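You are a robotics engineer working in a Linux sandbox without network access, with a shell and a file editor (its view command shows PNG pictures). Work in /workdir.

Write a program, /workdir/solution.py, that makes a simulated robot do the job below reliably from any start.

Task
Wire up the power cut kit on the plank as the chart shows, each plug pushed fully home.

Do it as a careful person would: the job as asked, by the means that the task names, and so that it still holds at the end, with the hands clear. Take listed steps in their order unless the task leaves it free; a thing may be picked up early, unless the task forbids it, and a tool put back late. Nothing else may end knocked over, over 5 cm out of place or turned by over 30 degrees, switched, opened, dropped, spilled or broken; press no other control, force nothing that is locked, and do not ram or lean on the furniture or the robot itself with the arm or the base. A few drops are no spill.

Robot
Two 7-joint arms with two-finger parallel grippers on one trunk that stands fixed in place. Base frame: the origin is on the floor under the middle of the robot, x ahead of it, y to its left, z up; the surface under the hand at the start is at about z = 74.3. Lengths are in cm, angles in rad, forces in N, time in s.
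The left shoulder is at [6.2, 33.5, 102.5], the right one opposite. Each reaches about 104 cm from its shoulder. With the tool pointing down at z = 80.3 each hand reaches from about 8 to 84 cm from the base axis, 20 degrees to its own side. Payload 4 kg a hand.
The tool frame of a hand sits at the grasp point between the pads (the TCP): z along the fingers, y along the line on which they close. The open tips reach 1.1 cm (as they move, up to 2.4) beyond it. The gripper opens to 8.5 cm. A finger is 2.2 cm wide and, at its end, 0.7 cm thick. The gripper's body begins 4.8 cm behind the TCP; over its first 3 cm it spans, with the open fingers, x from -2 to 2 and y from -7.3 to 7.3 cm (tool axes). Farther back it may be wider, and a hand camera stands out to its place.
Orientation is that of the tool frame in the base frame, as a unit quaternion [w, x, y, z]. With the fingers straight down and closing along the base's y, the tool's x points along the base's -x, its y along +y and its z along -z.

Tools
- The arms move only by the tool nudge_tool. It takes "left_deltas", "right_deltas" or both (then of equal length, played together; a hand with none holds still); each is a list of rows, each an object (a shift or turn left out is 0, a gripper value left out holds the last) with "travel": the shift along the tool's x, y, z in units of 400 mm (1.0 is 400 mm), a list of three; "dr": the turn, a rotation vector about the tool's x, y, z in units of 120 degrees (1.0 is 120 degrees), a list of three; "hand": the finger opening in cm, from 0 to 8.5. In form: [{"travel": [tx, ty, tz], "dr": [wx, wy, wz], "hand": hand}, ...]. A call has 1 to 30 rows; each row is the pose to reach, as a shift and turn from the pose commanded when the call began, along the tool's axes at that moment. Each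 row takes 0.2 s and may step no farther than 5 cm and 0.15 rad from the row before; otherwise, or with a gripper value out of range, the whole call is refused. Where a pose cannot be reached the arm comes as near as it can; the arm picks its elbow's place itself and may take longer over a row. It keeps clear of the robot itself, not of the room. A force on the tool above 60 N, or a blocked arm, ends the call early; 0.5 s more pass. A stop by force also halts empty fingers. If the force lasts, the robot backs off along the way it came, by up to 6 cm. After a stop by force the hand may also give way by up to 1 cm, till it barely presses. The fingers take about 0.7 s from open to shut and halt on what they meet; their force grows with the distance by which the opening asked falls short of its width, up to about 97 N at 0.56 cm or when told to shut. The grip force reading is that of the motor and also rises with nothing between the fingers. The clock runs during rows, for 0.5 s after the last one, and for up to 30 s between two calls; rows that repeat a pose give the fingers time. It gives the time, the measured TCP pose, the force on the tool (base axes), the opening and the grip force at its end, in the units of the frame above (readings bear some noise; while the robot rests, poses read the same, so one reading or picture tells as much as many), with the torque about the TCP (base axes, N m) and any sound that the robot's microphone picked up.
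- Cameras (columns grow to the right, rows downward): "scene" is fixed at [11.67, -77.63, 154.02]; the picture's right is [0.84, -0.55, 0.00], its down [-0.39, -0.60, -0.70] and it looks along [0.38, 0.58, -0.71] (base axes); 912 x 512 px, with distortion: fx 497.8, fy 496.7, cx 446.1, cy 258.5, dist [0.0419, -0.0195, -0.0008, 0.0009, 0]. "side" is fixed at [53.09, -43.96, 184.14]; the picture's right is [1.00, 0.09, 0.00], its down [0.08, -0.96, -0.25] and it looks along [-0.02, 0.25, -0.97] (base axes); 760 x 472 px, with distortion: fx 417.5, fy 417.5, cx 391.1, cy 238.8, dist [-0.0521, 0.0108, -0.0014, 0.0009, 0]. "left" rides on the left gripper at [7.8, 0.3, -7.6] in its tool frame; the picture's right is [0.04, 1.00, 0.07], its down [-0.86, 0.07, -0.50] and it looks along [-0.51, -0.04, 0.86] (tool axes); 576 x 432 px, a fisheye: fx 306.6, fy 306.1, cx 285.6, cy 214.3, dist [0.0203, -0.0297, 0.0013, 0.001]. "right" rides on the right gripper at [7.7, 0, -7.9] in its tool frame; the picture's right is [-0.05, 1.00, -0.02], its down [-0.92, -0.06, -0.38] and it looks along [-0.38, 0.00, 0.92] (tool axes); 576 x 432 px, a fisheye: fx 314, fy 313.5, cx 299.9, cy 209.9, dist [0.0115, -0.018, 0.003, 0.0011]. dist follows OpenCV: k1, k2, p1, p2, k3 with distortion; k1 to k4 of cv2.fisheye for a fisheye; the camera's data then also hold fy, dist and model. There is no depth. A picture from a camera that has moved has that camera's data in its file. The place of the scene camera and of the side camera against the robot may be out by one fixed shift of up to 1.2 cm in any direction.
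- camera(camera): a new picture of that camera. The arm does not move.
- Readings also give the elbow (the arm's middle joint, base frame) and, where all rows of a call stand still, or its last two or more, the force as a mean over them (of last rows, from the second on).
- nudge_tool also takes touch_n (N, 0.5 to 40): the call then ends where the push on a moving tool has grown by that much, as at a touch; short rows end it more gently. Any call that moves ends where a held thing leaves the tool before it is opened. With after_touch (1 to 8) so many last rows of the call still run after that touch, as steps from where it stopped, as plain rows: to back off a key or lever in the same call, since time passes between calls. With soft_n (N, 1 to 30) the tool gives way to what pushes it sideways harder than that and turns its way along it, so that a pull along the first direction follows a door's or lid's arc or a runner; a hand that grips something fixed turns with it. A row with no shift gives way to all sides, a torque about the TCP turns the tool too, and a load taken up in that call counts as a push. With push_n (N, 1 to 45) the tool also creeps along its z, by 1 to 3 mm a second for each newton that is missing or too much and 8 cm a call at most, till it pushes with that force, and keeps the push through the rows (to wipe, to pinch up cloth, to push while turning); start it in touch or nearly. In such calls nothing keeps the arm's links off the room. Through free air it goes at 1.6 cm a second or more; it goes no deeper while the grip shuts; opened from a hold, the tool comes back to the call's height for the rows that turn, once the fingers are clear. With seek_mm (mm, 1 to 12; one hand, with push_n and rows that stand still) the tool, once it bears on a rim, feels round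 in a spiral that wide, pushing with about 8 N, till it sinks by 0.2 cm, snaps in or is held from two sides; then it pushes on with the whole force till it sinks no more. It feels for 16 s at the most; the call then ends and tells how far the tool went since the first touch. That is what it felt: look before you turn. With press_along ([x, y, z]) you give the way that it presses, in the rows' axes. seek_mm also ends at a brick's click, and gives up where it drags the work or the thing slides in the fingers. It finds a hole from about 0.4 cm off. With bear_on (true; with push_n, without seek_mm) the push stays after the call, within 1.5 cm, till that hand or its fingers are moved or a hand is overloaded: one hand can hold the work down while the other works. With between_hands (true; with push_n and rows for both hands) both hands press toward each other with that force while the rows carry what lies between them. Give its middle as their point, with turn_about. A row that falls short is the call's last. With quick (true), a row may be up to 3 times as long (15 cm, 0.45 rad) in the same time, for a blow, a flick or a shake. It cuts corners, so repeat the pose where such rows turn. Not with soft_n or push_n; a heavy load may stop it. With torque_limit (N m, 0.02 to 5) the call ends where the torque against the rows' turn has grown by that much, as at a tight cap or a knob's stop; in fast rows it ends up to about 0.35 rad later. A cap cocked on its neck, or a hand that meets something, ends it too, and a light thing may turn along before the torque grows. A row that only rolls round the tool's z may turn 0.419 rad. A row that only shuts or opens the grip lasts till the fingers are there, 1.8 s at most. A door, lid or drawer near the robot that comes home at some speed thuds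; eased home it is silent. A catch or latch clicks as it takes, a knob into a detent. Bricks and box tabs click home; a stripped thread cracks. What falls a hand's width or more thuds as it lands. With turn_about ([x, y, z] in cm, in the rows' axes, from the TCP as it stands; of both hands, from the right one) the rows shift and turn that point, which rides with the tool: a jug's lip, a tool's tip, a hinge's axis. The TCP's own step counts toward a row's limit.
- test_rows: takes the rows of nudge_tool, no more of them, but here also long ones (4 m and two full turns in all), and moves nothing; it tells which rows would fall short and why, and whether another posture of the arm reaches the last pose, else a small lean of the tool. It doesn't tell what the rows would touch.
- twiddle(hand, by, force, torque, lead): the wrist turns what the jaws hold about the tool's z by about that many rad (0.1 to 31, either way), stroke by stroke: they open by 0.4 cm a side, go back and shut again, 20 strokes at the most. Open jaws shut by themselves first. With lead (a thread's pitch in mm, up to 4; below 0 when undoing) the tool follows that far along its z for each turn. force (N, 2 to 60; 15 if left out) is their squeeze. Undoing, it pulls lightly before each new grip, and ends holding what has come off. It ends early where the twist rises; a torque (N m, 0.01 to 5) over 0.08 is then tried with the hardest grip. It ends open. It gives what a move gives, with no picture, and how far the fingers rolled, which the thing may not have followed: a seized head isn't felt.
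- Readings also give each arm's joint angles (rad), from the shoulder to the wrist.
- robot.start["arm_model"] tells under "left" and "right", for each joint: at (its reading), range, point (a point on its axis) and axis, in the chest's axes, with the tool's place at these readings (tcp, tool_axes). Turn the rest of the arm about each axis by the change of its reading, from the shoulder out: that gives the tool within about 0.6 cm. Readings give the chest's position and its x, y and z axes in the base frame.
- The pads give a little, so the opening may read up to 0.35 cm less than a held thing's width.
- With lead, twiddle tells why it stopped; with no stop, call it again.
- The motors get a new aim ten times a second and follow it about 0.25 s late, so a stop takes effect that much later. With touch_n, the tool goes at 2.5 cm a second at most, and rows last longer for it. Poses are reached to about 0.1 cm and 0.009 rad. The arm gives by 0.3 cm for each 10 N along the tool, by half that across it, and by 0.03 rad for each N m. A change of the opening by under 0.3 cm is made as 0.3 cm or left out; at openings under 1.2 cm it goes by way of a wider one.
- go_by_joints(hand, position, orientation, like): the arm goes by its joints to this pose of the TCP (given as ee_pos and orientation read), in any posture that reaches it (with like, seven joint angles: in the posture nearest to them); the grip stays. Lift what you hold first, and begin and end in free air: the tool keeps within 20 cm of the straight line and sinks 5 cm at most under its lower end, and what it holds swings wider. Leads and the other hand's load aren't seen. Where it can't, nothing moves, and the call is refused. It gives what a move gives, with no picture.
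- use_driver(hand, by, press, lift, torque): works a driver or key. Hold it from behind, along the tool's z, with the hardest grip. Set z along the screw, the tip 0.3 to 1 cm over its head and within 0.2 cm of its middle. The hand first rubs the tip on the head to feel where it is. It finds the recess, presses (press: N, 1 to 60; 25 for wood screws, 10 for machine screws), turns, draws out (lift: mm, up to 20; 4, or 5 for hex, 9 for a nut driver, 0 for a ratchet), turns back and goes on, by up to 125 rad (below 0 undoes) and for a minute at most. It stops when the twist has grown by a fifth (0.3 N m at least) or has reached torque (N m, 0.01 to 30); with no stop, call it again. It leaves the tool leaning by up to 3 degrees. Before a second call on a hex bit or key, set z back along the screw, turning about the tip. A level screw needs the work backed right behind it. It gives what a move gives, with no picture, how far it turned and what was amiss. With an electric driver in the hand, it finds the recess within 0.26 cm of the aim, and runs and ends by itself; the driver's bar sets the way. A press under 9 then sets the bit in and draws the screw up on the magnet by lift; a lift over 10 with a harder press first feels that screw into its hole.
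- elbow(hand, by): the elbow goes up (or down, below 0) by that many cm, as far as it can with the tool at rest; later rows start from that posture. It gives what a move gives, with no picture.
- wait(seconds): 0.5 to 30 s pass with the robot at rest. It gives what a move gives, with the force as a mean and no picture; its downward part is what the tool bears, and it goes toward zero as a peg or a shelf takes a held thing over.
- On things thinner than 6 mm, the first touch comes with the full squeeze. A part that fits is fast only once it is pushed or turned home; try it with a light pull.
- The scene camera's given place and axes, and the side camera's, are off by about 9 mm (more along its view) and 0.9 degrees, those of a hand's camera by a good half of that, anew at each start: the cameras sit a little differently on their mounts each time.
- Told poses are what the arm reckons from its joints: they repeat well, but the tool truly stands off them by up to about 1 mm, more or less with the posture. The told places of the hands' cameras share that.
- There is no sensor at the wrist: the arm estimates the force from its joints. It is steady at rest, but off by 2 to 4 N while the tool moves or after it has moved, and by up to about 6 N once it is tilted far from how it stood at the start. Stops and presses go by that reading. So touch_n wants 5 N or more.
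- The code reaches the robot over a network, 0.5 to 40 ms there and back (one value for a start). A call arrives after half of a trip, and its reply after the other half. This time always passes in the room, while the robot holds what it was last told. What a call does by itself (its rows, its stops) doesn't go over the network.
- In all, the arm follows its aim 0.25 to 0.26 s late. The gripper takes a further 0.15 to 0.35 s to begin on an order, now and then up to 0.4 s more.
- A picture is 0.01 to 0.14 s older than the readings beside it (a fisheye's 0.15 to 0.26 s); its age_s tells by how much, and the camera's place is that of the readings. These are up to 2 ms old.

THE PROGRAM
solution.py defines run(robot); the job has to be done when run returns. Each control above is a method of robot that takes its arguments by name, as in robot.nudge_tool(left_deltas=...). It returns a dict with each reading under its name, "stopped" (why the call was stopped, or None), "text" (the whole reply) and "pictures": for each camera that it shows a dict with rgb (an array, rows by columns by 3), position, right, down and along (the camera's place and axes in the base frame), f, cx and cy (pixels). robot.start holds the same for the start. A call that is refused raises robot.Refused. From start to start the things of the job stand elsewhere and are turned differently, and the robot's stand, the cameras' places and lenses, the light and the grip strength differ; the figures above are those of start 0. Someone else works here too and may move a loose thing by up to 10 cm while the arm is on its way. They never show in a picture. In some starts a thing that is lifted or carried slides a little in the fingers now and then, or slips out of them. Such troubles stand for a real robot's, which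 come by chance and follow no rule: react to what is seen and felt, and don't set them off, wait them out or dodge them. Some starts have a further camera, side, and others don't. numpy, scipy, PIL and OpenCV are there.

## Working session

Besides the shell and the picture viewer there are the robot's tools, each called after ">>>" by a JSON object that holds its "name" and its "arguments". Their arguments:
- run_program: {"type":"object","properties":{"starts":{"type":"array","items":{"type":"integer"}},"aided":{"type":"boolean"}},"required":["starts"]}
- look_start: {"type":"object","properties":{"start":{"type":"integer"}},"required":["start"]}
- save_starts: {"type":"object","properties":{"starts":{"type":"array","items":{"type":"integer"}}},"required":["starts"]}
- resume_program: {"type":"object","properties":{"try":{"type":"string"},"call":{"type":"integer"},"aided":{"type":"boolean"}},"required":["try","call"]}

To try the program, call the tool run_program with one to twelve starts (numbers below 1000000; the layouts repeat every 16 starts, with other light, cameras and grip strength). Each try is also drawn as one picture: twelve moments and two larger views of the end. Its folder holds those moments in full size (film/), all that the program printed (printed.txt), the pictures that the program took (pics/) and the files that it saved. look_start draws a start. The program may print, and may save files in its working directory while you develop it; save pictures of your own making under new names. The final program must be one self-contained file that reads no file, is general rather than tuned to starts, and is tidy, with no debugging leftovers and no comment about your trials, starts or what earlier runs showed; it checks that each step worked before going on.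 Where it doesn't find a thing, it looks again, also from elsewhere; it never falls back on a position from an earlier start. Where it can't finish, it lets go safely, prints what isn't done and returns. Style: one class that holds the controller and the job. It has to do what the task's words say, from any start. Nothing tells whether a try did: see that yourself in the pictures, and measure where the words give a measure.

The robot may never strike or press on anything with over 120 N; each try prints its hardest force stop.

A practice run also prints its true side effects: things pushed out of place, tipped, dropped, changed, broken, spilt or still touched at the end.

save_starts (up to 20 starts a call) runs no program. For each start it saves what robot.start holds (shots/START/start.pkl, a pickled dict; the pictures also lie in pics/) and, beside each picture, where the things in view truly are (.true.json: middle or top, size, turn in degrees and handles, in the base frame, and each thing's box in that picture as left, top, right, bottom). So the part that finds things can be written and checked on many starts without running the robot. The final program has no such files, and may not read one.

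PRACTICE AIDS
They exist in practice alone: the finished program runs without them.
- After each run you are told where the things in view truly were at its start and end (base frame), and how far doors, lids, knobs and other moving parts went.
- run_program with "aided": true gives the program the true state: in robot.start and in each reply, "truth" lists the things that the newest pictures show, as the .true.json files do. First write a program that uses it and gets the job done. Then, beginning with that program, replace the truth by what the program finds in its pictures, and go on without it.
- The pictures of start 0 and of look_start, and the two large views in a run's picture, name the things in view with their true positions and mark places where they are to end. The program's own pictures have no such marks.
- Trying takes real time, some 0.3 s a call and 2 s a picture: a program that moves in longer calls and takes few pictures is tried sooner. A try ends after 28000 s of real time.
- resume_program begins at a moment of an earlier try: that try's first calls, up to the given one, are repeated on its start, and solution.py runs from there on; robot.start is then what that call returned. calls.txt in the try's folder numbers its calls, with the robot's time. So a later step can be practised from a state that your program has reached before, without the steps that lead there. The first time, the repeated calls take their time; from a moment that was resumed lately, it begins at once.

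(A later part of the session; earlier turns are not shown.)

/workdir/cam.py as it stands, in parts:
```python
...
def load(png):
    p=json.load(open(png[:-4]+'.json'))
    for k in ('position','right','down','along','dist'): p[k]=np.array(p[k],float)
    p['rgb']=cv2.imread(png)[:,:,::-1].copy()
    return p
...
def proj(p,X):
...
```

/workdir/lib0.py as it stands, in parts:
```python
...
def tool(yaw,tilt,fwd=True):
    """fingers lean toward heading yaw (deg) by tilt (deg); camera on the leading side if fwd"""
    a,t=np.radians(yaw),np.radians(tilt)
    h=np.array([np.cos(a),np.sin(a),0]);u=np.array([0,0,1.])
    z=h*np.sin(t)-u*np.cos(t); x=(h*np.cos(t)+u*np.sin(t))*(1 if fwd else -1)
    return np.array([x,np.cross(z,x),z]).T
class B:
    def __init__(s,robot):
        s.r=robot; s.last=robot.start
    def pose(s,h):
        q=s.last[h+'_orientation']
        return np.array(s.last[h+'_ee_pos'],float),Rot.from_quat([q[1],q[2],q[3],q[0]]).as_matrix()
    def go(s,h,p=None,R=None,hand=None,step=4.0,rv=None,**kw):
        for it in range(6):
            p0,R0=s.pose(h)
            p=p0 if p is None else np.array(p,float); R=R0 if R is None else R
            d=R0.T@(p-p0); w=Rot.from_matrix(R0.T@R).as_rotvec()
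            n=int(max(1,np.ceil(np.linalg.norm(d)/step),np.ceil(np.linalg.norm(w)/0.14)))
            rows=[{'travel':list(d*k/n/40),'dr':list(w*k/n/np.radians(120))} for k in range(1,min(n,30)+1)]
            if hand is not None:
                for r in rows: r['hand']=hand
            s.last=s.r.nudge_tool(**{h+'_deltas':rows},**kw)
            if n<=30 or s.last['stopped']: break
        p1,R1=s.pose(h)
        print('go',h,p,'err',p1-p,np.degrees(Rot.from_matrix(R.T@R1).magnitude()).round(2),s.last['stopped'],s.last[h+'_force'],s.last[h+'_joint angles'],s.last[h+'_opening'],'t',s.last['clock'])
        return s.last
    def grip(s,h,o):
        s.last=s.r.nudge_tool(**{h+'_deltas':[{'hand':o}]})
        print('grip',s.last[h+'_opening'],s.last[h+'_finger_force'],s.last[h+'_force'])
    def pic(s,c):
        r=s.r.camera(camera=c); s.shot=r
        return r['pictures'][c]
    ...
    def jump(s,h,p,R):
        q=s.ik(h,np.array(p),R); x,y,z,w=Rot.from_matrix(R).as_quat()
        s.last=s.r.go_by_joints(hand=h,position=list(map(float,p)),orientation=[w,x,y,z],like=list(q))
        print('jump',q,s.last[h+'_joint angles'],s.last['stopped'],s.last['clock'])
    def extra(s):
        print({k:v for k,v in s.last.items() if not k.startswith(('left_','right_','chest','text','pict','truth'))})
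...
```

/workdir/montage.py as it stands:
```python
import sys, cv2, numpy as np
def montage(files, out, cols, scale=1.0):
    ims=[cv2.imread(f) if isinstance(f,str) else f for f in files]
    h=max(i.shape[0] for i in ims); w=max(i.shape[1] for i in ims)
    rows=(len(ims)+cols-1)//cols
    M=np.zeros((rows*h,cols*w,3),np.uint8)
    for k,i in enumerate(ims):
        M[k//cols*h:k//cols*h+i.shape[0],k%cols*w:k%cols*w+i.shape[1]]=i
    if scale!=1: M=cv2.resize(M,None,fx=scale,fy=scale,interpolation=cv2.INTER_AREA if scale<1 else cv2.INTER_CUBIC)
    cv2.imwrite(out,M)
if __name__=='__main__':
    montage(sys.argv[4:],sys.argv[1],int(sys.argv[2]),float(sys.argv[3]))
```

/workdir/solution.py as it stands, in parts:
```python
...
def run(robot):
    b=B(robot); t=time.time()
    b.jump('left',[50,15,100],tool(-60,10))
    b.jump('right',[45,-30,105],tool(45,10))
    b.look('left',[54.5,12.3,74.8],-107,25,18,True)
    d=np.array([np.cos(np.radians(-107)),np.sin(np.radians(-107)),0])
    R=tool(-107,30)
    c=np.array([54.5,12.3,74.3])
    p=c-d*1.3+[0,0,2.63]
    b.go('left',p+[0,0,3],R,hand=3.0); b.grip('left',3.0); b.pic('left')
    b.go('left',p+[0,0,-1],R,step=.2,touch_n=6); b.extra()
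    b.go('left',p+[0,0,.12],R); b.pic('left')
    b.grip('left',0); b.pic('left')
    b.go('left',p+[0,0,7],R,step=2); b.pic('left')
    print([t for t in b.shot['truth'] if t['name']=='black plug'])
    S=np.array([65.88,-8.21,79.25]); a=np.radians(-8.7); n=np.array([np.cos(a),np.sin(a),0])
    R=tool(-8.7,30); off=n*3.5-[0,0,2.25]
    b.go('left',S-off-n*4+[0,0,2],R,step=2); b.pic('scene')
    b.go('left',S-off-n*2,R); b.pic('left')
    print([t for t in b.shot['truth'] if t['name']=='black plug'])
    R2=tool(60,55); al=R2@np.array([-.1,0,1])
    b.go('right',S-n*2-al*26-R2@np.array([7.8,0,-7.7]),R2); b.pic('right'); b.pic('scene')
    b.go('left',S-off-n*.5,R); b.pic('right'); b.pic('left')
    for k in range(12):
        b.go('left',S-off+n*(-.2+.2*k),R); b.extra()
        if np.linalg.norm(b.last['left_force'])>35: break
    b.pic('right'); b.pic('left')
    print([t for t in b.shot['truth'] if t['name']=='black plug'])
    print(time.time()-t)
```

View /workdir/v/a.png

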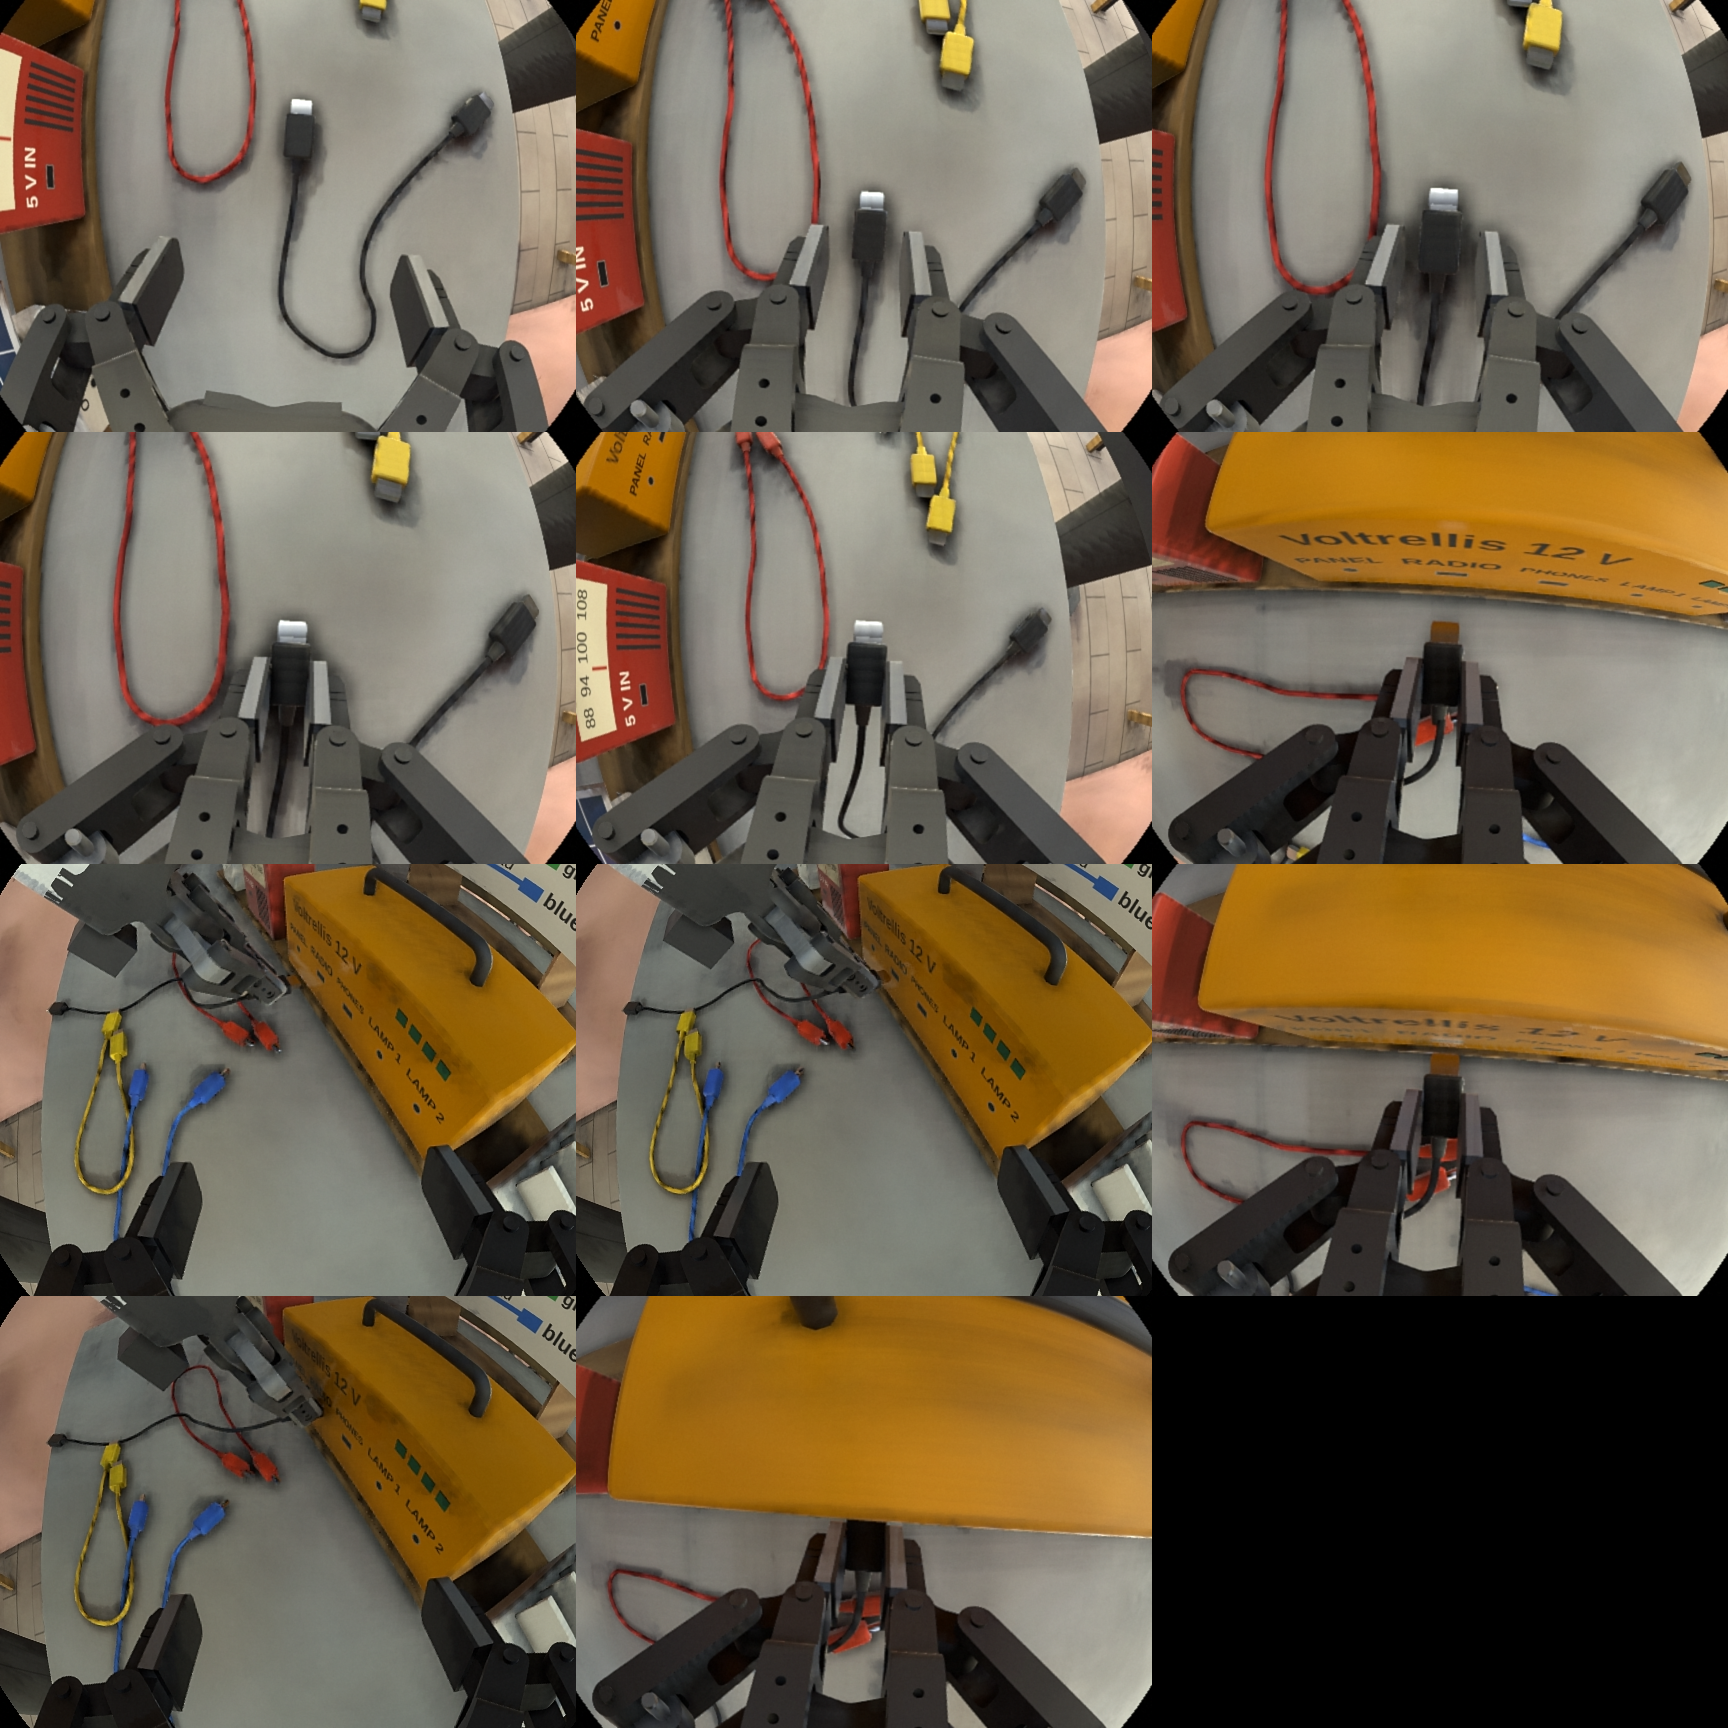

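```bash
cd /workdir; sed -n 15,28p runs/003_start0/calls.txt; python3 - <<'E'
s=open('lib0.py').read()
s=s.replace("s.r=robot; s.last=robot.start","s.r=robot; s.last=robot.start if 'left_ee_pos' in robot.start else robot.wait(seconds=.5); s.cmd={h:s.pose(h) for h in ('left','right')}; s.quiet=False")
s=s.replace("            p0,R0=s.pose(h)\n","            p0,R0=s.cmd[h]\n")
s=s.replace("            if n<=30 or","            k=min(n,30)/n; s.cmd[h]=s.pose(h) if s.last['stopped'] or 'push_n' in kw else (p0+R0@d*k,R0@Rot.from_rotvec(w*k).as_matrix())\n            if n<=30 or")
s=s.replace("        print('go',h","        if not s.quiet: print('go',h")
s=s.replace("        print('jump'","        s.cmd[h]=(np.array(p,float),R)\n        print('jump'")
open('lib0.py','w').write(s)
E
cat > e3.py <<'E'
def run(robot):
    b=B(robot); t=time.time(); b.quiet=True
    S=np.array([65.88,-8.21,79.0]); a=np.radians(-8.8); n=np.array([np.cos(a),np.sin(a),0]); l=np.array([-n[1],n[0],0]); K=np.array([n,l,[0,0,1]])
    S=S-l*.08
    R0=tool(-8.8,30); off=R0.T@(n*3.5-[0,0,2.25])
    def rep(tag):
        p,R=b.pose('left'); print('  ',tag,K@(p+R@off-S),K@b.last['left_force'],K@b.last['left_ft_torque'],np.degrees(K@Rot.from_matrix(R@R0.T).as_rotvec()).round(1),b.last.get('heard'),(b.last['stopped'] or '')[:70])
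    for dy,dz,yaw,pitch,roll in [(0,0,0,0,0),(.2,0,0,0,0),(.35,0,0,0,0),(-.35,0,0,0,0),(.5,0,0,0,0),(0,.35,0,0,0),(0,-.35,0,0,0),(0,.5,0,0,0),(0,0,8,0,0),(0,0,0,10,0),(0,0,0,20,0),(0,0,0,0,10),(0,0,0,0,25)]:
        print(dy,dz,yaw,pitch,roll)
        R=Rot.from_rotvec(n*np.radians(roll)).as_matrix()@tool(-8.8+yaw,30+pitch); P=S+l*dy+[0,0,dz]-R@off
        b.go('left',P-n*.8,R); rep('before')
        b.go('left',P+n*.6,R,step=.3); rep('0.6')
        b.go('left',P+n*1.2,R,step=.2); rep('1.2')
        if b.last['left_force'][0]>-30 and not b.last['stopped']: b.go('left',P+n*1.8,R,step=.2); rep('1.8')
        if dy==dz==yaw==pitch==roll==0:
            for d in (2.1,1.4,1.0,.8,.6,.4,.2,0): b.go('left',P+n*d,R,step=.2); rep(d)
        b.go('left',P-n*1.5,R,step=.3); rep('out')
    print('seek')
    R=R0; P=S+l*.4+[0,0,.4]-R@off
    b.go('left',P-n*.3,R); rep('before')
    b.go('left',push_n=38,seek_mm=8,press_along=list(R.T@n)); rep('seek'); b.extra()
    b.last=robot.wait(seconds=.5); rep('wait')
    b.pic('left');print([t for t in b.shot['truth'] if t['name']=='black plug'])
    b.grip('left',2.6); b.go('left',P-n*3+[0,0,4],R); b.pic('left'); b.pic('right');print([t for t in b.shot['truth'] if t['name']=='black plug'])
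    print(time.time()-t)
E
cat lib0.py e3.py > solution.py
```

```text
15 28.2 s nudge_tool
16 28.3 s camera
17 29.0 s nudge_tool
18 29.1 s camera
19 31.0 s nudge_tool
20 31.0 s camera
21 31.0 s camera
22 32.0 s nudge_tool
23 32.1 s camera
24 32.1 s camera
25 32.9 s nudge_tool
26 33.6 s nudge_tool
27 34.4 s nudge_tool
28 35.1 s nudge_tool
```

>>> {"name": "resume_program", "arguments": {"try": "runs/003_start0", "call": 19, "aided": true}}

```text
start 0: the program ran to its end; ended at 159 s after 81 calls; force stops 0; side effects: none; picture: runs/004_start0/film.png
truly, at the start (base frame, cm): red lead middle [59.0, 4.6, 74.6]; red plug middle [58.2, -6.4, 74.9], turned -161.0 degrees; red plug middle [60.3, -8.2, 74.9], turned -178.0 degrees; black lead middle [53.1, 20.3, 74.6]; black plug middle [43.0, 12.8, 74.8], turned 119.0 degrees; black plug middle [54.5, 12.3, 74.8], turned 163.0 degrees; yellow lead middle [43.9, -7.4, 74.6]; yellow plug middle [47.3, 3.5, 74.8], turned -25.0 degrees; yellow plug middle [47.4, -0.3, 74.8], turned -13.0 degrees; green lead middle [52.8, -50.4, 74.6]; green plug middle [42.1, -54.4, 74.9], turned 125.0 degrees; green plug middle [46.1, -60.6, 74.9], turned 123.0 degrees; blue lead middle [43.9, -18.3, 74.6]; blue plug middle [48.3, -6.3, 74.9], turned -31.0 degrees; blue plug middle [53.9, -10.2, 74.9], turned -73.0 degrees
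truly, at the end (base frame, cm): red lead middle [59.0, 4.6, 74.5]; red plug middle [56.9, -6.7, 74.9], turned -171.0 degrees; red plug middle [60.2, -8.2, 74.9], turned -178.0 degrees; black lead middle [53.5, 4.6, 74.7]; black plug middle [40.0, 12.8, 74.8], turned 46.0 degrees; black plug middle [63.2, -7.6, 74.9], turned -143.0 degrees; yellow lead middle [43.9, -7.4, 74.6]; yellow plug middle [47.2, 3.5, 74.8], turned -25.0 degrees; yellow plug middle [47.4, -0.3, 74.8], turned -12.0 degrees; green lead middle [52.8, -50.4, 74.6]; green plug middle [42.1, -54.4, 74.9], turned 125.0 degrees; green plug middle [46.1, -60.6, 74.9], turned 123.0 degrees; blue lead middle [43.9, -18.3, 74.6]; blue plug middle [48.3, -6.3, 74.9], turned -31.0 degrees; blue plug middle [53.9, -10.2, 74.9], turned -73.0 degrees; wiring chart middle [91.7, -10.1, 92.7], turned -103.0 degrees
] [  0.2 -20.3   0.1] None 
   0.6 [ 0.319 -0.019 -0.122] [-5.215 -0.301 -0.5  ] [ 0.164 -0.015 -0.09 ] [  0.2 -19.9  -0. ] None 
   1.2 [ 0.336 -0.021 -0.121] [-17.565   2.34    3.3  ] [ 0.148 -0.038 -0.07 ] [  0.3 -19.7   0. ] None 
   1.8 [ 0.452 -0.013 -0.387] [-24.478   4.508   2.9  ] [-0.056 -0.029 -0.17 ] [  0.5 -19.3   0.1] None 
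   out [-1.483  0.015 -0.074] [ 0.046 -0.296 -1.4  ] [ 0.221 -0.057 -0.02 ] [  0.2 -20.2  -0. ] None 
0 0 0 0 10
   before [-0.783  0.053 -0.001] [-1.133  0.128 -2.1  ] [ 0.063 -0.274 -0.09 ] [10.3 -0.   0. ] None 
   0.6 [ 0.17  -0.019 -0.076] [-8.015  2.098  0.1  ] [ 0.001 -0.071 -0.15 ] [10.3  0.2  0. ] None 
   1.2 [ 0.18  -0.049 -0.236] [-20.858   3.348   1.7  ] [ 0.103 -0.075 -0.02 ] [10.4  0.9  0.3] None 
   1.8 [ 0.166 -0.044 -0.252] [-30.91    4.221   4.5  ] [0.141 0.002 0.08 ] [10.6  1.5  0.3] None 
   out [-1.508  0.056  0.016] [-0.145  0.281 -1.1  ] [ 0.005  0.031 -0.02 ] [10.2 -0.2 -0. ] None 
0 0 0 0 25
   before [-0.889 -0.032  0.015] [ 1.293 -0.508 -1.7  ] [0.179 0.088 0.11 ] [25.3 -0.2  0.4] None 
   0.6 [ 0.185  0.003 -0.138] [-9.452  1.573  0.8  ] [0.002 0.051 0.08 ] [25.3  0.1  0.3] None 
   1.2 [ 0.172 -0.011 -0.175] [-20.667   2.771   3.7  ] [0.031 0.126 0.25 ] [25.4  0.8  0.5] None 
   1.8 [ 0.165 -0.013 -0.181] [-31.298   4.768   7.2  ] [0.051 0.261 0.28 ] [25.5  1.3  0.6] None 
   out [-1.499  0.005  0.004] [ 1.208  0.693 -1.6  ] [ 0.056  0.029 -0.03 ] [25.  -0.4  0.1] None 
seek
   before [-0.335  0.458  0.423] [-0.821  0.075 -2.2  ] [ 0.051 -0.265  0.01 ] [ 0.1 -0.2 -0.1] None 
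   seek [0.169 0.457 1.009] [-8.175  2.478 -0.6  ] [ 0.036  0.026 -0.15 ] [1.2 0.3 0.2] None 
{'stopped': None, 'clock': 155.3, "left joints allow a turn about the tool's z of": [4.363, -3.142], 'the left tool went since the first touch': [0.03, 0.06, 0.69]}
   wait [0.16  0.446 1.009] [-8.145  2.281 -0.6  ] [ 0.043  0.047 -0.16 ] [1.2 0.3 0.2] None 
[{'name': 'black plug', 'centre': [40.0, 12.8, 74.8], 'size': [1.7, 1.0, 4.4], 'yaw': 47.0, 'tilt': 90, 'foot_top_z': [74.3, 75.3]}, {'name': 'black plug', 'centre': [63.9, -7.5, 80.2], 'size': [1.7, 1.0, 4.4], 'yaw': -99.0, 'tilt': 99, 'foot_top_z': [79.4, 81.1]}]
grip 2.6 0.5 [-0.1, 0.5, -0.9]
[{'name': 'black plug', 'centre': [40.0, 12.8, 74.8], 'size': [1.7, 1.0, 4.4], 'yaw': 46.0, 'tilt': 90, 'foot_top_z': [74.3, 75.3]}, {'name': 'black plug', 'centre': [63.2, -7.6, 74.9], 'size': [1.7, 1.0, 4.4], 'yaw': -143.0, 'tilt': 86, 'foot_top_z': [74.2, 75.5]}]
215.36046767234802
```

```bash
cd /workdir; python3 - <<'E'
import re
for l in open('runs/004_start0/printed.txt').read().split('\n')[:76]:
    m=re.findall(r'\[([^\]]*)\]',l)
    if len(m)==4:
        f=lambda s,k:' '.join(f'{float(x):.{k}f}' for x in s.split())
        if 'before' not in l: print('  ',l.split()[0],'|',f(m[0],2),'|',f(m[1],0),'|',f(m[3],1),l.split(']')[-1].replace('None','')[:60])
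    else: print(l)
E
```

```text
0 0 0 0 0
   0.6 | 0.25 -0.00 -0.00 | -9 1 2 | 0.2 0.0 -0.0   
   1.2 | 0.44 -0.00 -0.01 | -17 2 1 | 0.2 0.4 -0.0   
   1.8 | 0.84 -0.00 0.01 | -19 3 4 | 0.1 0.7 0.1  snap 
   2.1 | 0.96 -0.01 0.00 | -22 5 5 | 0.3 0.7 0.1   
   1.4 | 0.95 -0.01 0.00 | -10 3 1 | 0.1 0.3 0.0   
   1.0 | 0.95 -0.01 0.02 | -2 1 -2 | -0.0 -0.1 0.1   
   0.8 | 0.96 -0.01 0.02 | 1 -0 -2 | -0.0 -0.4 0.1   
   0.6 | 0.93 0.00 -0.01 | 5 -1 -4 | -0.1 -0.5 0.1   
   0.4 | 0.93 -0.00 0.00 | 10 -2 -5 | -0.2 -0.8 0.1   
   0.2 | 0.92 0.01 -0.01 | 12 -2 -6 | -0.2 -0.8 0.1   
   0 | 0.92 0.00 -0.00 | 16 -3 -8 | -0.3 -1.1 -0.1   
   out | -1.46 0.09 -0.04 | -1 -0 -1 | -0.0 -0.4 0.1  pop 
0.2 0 0 0 0
   0.6 | 0.04 0.15 -0.05 | -12 2 2 | 0.1 0.3 0.0   
   1.2 | 0.05 0.13 -0.05 | -23 4 6 | 0.1 0.9 0.1   
   1.8 | 0.05 0.12 -0.22 | -29 5 7 | 0.3 1.7 0.0   
   out | -1.54 0.23 -0.03 | 1 -1 -2 | -0.1 -0.4 -0.0   
0.35 0 0 0 0
   0.6 | 0.03 0.31 -0.09 | -11 3 1 | 0.1 0.4 0.0   
   1.2 | 0.04 0.30 -0.09 | -21 5 4 | 0.2 0.9 0.2   
   1.8 | 0.07 0.26 -0.23 | -29 4 6 | 0.3 1.7 0.2   
   out | -1.48 0.36 0.02 | 0 2 -1 | -0.1 -0.4 -0.0   
-0.35 0 0 0 0
   0.6 | 0.08 -0.41 -0.16 | -8 -1 0 | 0.0 0.4 -0.2   
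   1.2 | 0.05 -0.46 -0.24 | -19 1 4 | 0.2 1.0 -0.2   
   1.8 | 0.05 -0.50 -0.31 | -29 3 6 | 0.3 1.4 -0.1   
   out | -1.49 -0.40 0.03 | -1 1 -1 | -0.1 -0.4 -0.0   
0.5 0 0 0 0
   0.6 | 0.09 0.49 -0.09 | -9 2 -0 | 0.1 0.3 0.0   
   1.2 | 0.09 0.43 -0.19 | -20 4 4 | 0.2 1.0 0.2   
   1.8 | 0.09 0.35 -0.33 | -28 4 6 | 0.4 1.7 0.3   
   out | -1.52 0.51 0.04 | 1 1 -2 | -0.1 -0.4 -0.0   
0 0.35 0 0 0
   0.6 | 0.10 -0.06 0.21 | -9 1 0 | -0.0 0.4 -0.1   
   1.2 | 0.11 -0.06 0.17 | -20 3 4 | 0.2 0.7 -0.0   
   1.8 | 0.62 -0.03 0.02 | -18 2 0 | 0.3 1.1 -0.0   
   out | 0.73 0.01 0.47 | 39 -9 -17 | -0.5 -2.9 -0.2   
0 -0.35 0 0 0
   0.6 | 0.73 0.01 0.37 | -5 2 6 | -0.2 -1.1 0.1   
   1.2 | 0.72 -0.01 0.27 | -14 2 9 | -0.0 -0.2 0.1   
   1.8 | 0.74 -0.00 -0.03 | -24 4 8 | 0.1 0.6 0.2   
   out | -1.46 0.00 -0.35 | 0 0 -1 | -0.1 -0.4 -0.0   
0 0.5 0 0 0
   0.6 | 0.03 -0.00 0.38 | -12 3 2 | 0.2 0.3 0.2   
   1.2 | 0.05 -0.05 0.34 | -22 4 6 | 0.2 0.9 0.1   
   1.8 | 0.07 -0.12 0.18 | -29 5 7 | 0.3 1.6 0.1   
   out | -1.52 0.01 0.54 | 1 0 -2 | -0.1 -0.4 -0.0   
0 0 8 0 0
   0.6 | 0.25 0.01 -0.01 | -7 1 2 | 0.3 -0.2 8.2   
   1.2 | 0.46 0.04 -0.05 | -14 4 2 | 0.5 0.2 8.3   
   1.8 | 0.49 0.05 -0.05 | -25 6 6 | 0.6 0.7 8.5   
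   out | -1.50 -0.02 0.05 | 0 1 -1 | 0.2 -0.3 8.0   
0 0 0 10 0
   0.6 | 0.27 -0.02 -0.02 | -7 0 1 | 0.3 -9.9 0.1   
   1.2 | 0.29 -0.01 -0.02 | -19 3 5 | 0.3 -9.7 0.1   
   1.8 | 0.36 -0.00 -0.27 | -26 4 7 | 0.4 -9.1 0.0   
   out | -1.46 0.03 0.04 | -1 0 -1 | 0.1 -10.3 0.2   
0 0 0 20 0
   0.6 | 0.32 -0.02 -0.12 | -5 -0 -0 | 0.2 -19.9 -0.0   
   1.2 | 0.34 -0.02 -0.12 | -18 2 3 | 0.3 -19.7 0.0   
   1.8 | 0.45 -0.01 -0.39 | -24 5 3 | 0.5 -19.3 0.1   
   out | -1.48 0.01 -0.07 | 0 -0 -1 | 0.2 -20.2 -0.0   
0 0 0 0 10
```

>>> {"name": "save_starts", "arguments": {"starts": [16,17,18,19,20,21,22,23,24,25,26,27,28,29,30,31,32,33,34,35]}}

```text
shots/16: start.pkl, pics/000_scene.true.json, pics/000_right.true.json, pics/000_left.true.json, pics/000_side.true.json
shots/17: start.pkl, pics/000_scene.true.json, pics/000_right.true.json, pics/000_left.true.json, pics/000_side.true.json
shots/18: start.pkl, pics/000_scene.true.json, pics/000_right.true.json, pics/000_left.true.json, pics/000_side.true.json
shots/19: start.pkl, pics/000_scene.true.json, pics/000_right.true.json, pics/000_left.true.json, pics/000_side.true.json
shots/20: start.pkl, pics/000_scene.true.json, pics/000_right.true.json, pics/000_left.true.json, pics/000_side.true.json
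shots/21: start.pkl, pics/000_scene.true.json, pics/000_right.true.json, pics/000_left.true.json, pics/000_side.true.json
shots/22: start.pkl, pics/000_scene.true.json, pics/000_right.true.json, pics/000_left.true.json, pics/000_side.true.json
shots/23: start.pkl, pics/000_scene.true.json, pics/000_right.true.json, pics/000_left.true.json, pics/000_side.true.json
shots/24: start.pkl, pics/000_scene.true.json, pics/000_right.true.json, pics/000_left.true.json, pics/000_side.true.json
shots/25: start.pkl, pics/000_scene.true.json, pics/000_right.true.json, pics/000_left.true.json, pics/000_side.true.json
shots/26: start.pkl, pics/000_scene.true.json, pics/000_right.true.json, pics/000_left.true.json, pics/000_side.true.json
shots/27: start.pkl, pics/000_scene.true.json, pics/000_right.true.json, pics/000_left.true.json, pics/000_side.true.json
shots/28: start.pkl, pics/000_scene.true.json, pics/000_right.true.json, pics/000_left.true.json, pics/000_side.true.json
shots/29: start.pkl, pics/000_scene.true.json, pics/000_right.true.json, pics/000_left.true.json, pics/000_side.true.json
shots/30: start.pkl, pics/000_scene.true.json, pics/000_right.true.json, pics/000_left.true.json, pics/000_side.true.json
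shots/31: start.pkl, pics/000_scene.true.json, pics/000_right.true.json, pics/000_left.true.json, pics/000_side.true.json
shots/32: start.pkl, pics/000_scene.true.json, pics/000_right.true.json, pics/000_left.true.json, pics/000_side.true.json
shots/33: start.pkl, pics/000_scene.true.json, pics/000_right.true.json, pics/000_left.true.json, pics/000_side.true.json
shots/34: start.pkl, pics/000_scene.true.json, pics/000_right.true.json, pics/000_left.true.json, pics/000_side.true.json
shots/35: start.pkl, pics/000_scene.true.json, pics/000_right.true.json, pics/000_left.true.json, pics/000_side.true.json
```

```bash
cd /workdir; python3 - <<'E'
import json,glob,pickle
for s in (0,16,32,1,17,33):
    T={}
    for f in glob.glob(f'shots/{s}/pics/*.true.json'):
        for t in json.load(open(f))['things']:
            T[(t['name'],tuple(t.get('centre',t.get('top',[]))))]=t
    st=pickle.load(open(f'shots/{s}/start.pkl','rb'))
    print(s,st['left_ee_pos'],list(st['pictures']),'; '.join(f"{k[0].split()[0][:3]} {k[1]} {t.get('yaw')} {t['size'][2]}" for k,t in sorted(T.items()) if k[0] in ('red plug','black plug')))
E
cat > t2.py <<'E'
from cam import *
from montage import montage
import time
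def grid(a,b,c): return np.stack(np.meshgrid(a,b,c,indexing='ij'),-1).reshape(-1,3)
L=np.linspace
def box(u0,u1,d,h): return np.r_[grid([0],L(u0,u1,3),[2.5,h-.5]),grid([d],L(u0,u1,2),[h])]
PARTS=[('green',box(-33,-27.8,1,8),1),('blue',box(-43.5,-38.3,1,8),1),('warm',box(-11.3,11.3,9,11),1),('warm',box(17,25.6,4,11.5),.5),('grey',box(-22.7,-16.4,1,7.7),.5),('grey',box(34.4,40.3,1,7.5),.5),
 ('grey',grid([-2.5],L(-45,45,12),[0]),1),('blue',np.r_[grid([3.5],L(32,43,3),[11]),grid([8],L(32,43,3),[15])],.5)]
def classes(p):
    rgb=cv2.GaussianBlur(p['rgb'],(0,0),1).astype(np.float32)
    uv=proj(p,grid(L(42,58,15),L(-35,35,40),[74.3])); h,w=rgb.shape[:2]
    ok=(uv>=0).all(1)&(uv[:,0]<w-1)&(uv[:,1]<h-1); uv=uv[ok].astype(int)
    t=np.median(rgb[uv[:,1],uv[:,0]],0)
    H,S,V=cv2.split(cv2.cvtColor(rgb/t,cv2.COLOR_RGB2HSV))
    hue=lambda c,w: np.abs((H-c+180)%360-180)<w
    return {k:cv2.GaussianBlur(m.astype(np.float32),(0,0),2) for k,m in dict(green=hue(135,40)&(S>.3),blue=hue(220,35)&(S>.3),warm=hue(12,45)&(S>.4)&(V>.6),grey=(S<.2)&(V>.55)).items()}
def place(pose,X):
    c,s=np.cos(pose[:,2:3]),np.sin(pose[:,2:3])
    return np.stack(np.broadcast_arrays(pose[:,:1]+c*X[:,0]-s*X[:,1],pose[:,1:2]+s*X[:,0]+c*X[:,1],74.3+X[:,2]),-1)
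def find(pics):
    C=[classes(p) for p in pics]
    def score(poses):
        sc=0
        for k,X,w in PARTS:
            W=place(poses,X*.975)
            for p,c in zip(pics,C):
                uv=proj(p,W).astype(np.float32); sc=sc+w*cv2.remap(c[k],uv[...,0],uv[...,1],cv2.INTER_LINEAR).mean(1)
        return sc/len(pics)/6
    P=grid(np.arange(56,86,2.),np.arange(-34,30,2.),np.radians(np.arange(-24,25,3))); b=P[score(P).argmax()]
    P=b+grid(L(-3,3,13),L(-2,2,9),np.radians(L(-4,4,17))); s=score(P); return P[s.argmax()],s.max()
if __name__=='__main__':
  ims=[]
  for i in range(36):
    st=pickle.load(open(f'shots/{i}/start.pkl','rb')); t=time.time()
    b,s=find([p for k,p in st['pictures'].items() if k!='side']); print(i,b[:2],np.degrees(b[2]).round(1),round(s,2),round(time.time()-t,1),end=' | ')
    if i<16:
        p=st['pictures']['side']; X=grid(np.arange(40,-70,-.4),np.arange(100,-80,-.4),[0]); uv=proj(p,place(b[None],X)[0]).reshape(275,450,2).astype(np.float32)
        im=cv2.remap(p['rgb'][:,:,::-1].copy(),uv[...,0],uv[...,1],1); im[100]=255; im[175]=255; im[:,250]=255; im[:,100]=255; ims.append(im)
  montage(ims,'v/a.png',4)
E
python3 t2.py
```

```text
0 [53.84, 7.31, 107.23] ['scene', 'right', 'left', 'side'] bla (43.0, 12.8, 74.8) 119.0 4.4; bla (54.5, 12.3, 74.8) 163.0 4.4; red (58.2, -6.4, 74.9) -161.0 4.5; red (60.3, -8.2, 74.9) -178.0 4.5
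16 [44.32, 12.05, 108.68] ['scene', 'right', 'left', 'side'] bla (43.1, 12.9, 74.8) 121.0 4.4; bla (54.5, 12.2, 74.8) 159.0 4.4; red (58.2, -6.3, 74.9) -159.0 4.5; red (60.3, -8.2, 74.9) -178.0 4.5
32 [44.56, 11.31, 109.11] ['scene', 'right', 'left', 'side'] bla (43.1, 12.8, 74.8) 121.0 4.4; bla (54.6, 12.3, 74.8) 161.0 4.4; red (58.2, -6.4, 74.9) -161.0 4.5; red (60.3, -8.2, 74.9) -178.0 4.5
1 [41.9, 46.69, 108.26] ['scene', 'right', 'left', 'side'] bla (41.3, 30.4, 73.6) -173.0 4.4; bla (51.8, 36.6, 73.6) -144.0 4.4; red (54.4, 40.4, 73.8) -166.0 4.5; red (54.5, 44.6, 73.7) -142.0 4.5
17 [42.55, 33.88, 113.71] ['scene', 'right', 'left', 'side'] bla (41.3, 30.4, 73.6) -173.0 4.4; bla (51.8, 36.6, 73.6) -144.0 4.4; red (54.4, 44.6, 73.7) -139.0 4.5; red (54.7, 40.4, 73.8) -161.0 4.5
33 [42.38, 34.01, 109.12] ['scene', 'right', 'left', 'side'] bla (41.3, 30.4, 73.6) -173.0 4.4; bla (51.8, 36.6, 73.6) -144.0 4.4; red (54.4, 44.6, 73.7) -140.0 4.5; red (54.6, 40.4, 73.8) -163.0 4.5
0 [ 65.5 -13.5] -8.5 0.77 0.2 | 1 [66.5 23.5] 10.5 0.66 0.1 | 2 [ 70. -18.] -14.0 0.71 0.1 | 3 [70.5 -5.5] -7.5 0.74 0.1 | 4 [70. -3.] 0.5 0.55 0.1 | 5 [70.   2.5] 2.5 0.58 0.1 | 6 [70.   9.5] -0.5 0.56 0.1 | 7 [69.  17.5] 6.0 0.71 0.1 | 8 [69.5 11.5] 1.0 0.55 0.1 | 9 [69. -5.] -7.5 0.67 0.1 | 10 [67. 17.] 6.5 0.77 0.1 | 11 [67. -3.] -7.5 0.59 0.1 | 12 [69.5 -4.5] -7.0 0.74 0.1 | 13 [70. -3.] -10.5 0.66 0.1 | 14 [69.   7.5] 1.5 0.69 0.1 | 15 [68.  9.] -2.5 0.65 0.1 | 16 [ 65.  -12.5] -8.0 0.83 0.1 | 17 [66.5 23.5] 10.0 0.56 0.1 | 18 [ 70.5 -18. ] -14.5 0.71 0.1 | 19 [70.5 -5.5] -8.0 0.64 0.1 | 20 [69.5 -1.5] 1.5 0.65 0.1 | 21 [69.5  2.5] 2.5 0.71 0.1 | 22 [69.5  8. ] 0.5 0.72 0.1 | 23 [68. 19.] 6.5 0.61 0.1 | 24 [72.  11.5] 1.0 0.78 0.1 | 25 [69.5 -4.5] -7.5 0.65 0.1 | 26 [67.  16.5] 6.5 0.71 0.1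 | 27 [68. -3.] -7.0 0.64 0.1 | 28 [69.5 -0.5] -7.0 0.61 0.1 | 29 [69.5 -2.5] -11.0 0.63 0.1 | 30 [69.   7.5] 2.0 0.65 0.1 | 31 [68.5  9. ] -2.5 0.69 0.1 | 32 [ 65.5 -13. ] -8.0 0.75 0.1 | 33 [66.5 23.5] 11.0 0.66 0.1 | 34 [ 69.5 -18. ] -14.5 0.71 0.1 | 35 [70.  -5.5] -7.0 0.69 0.1 | 
```

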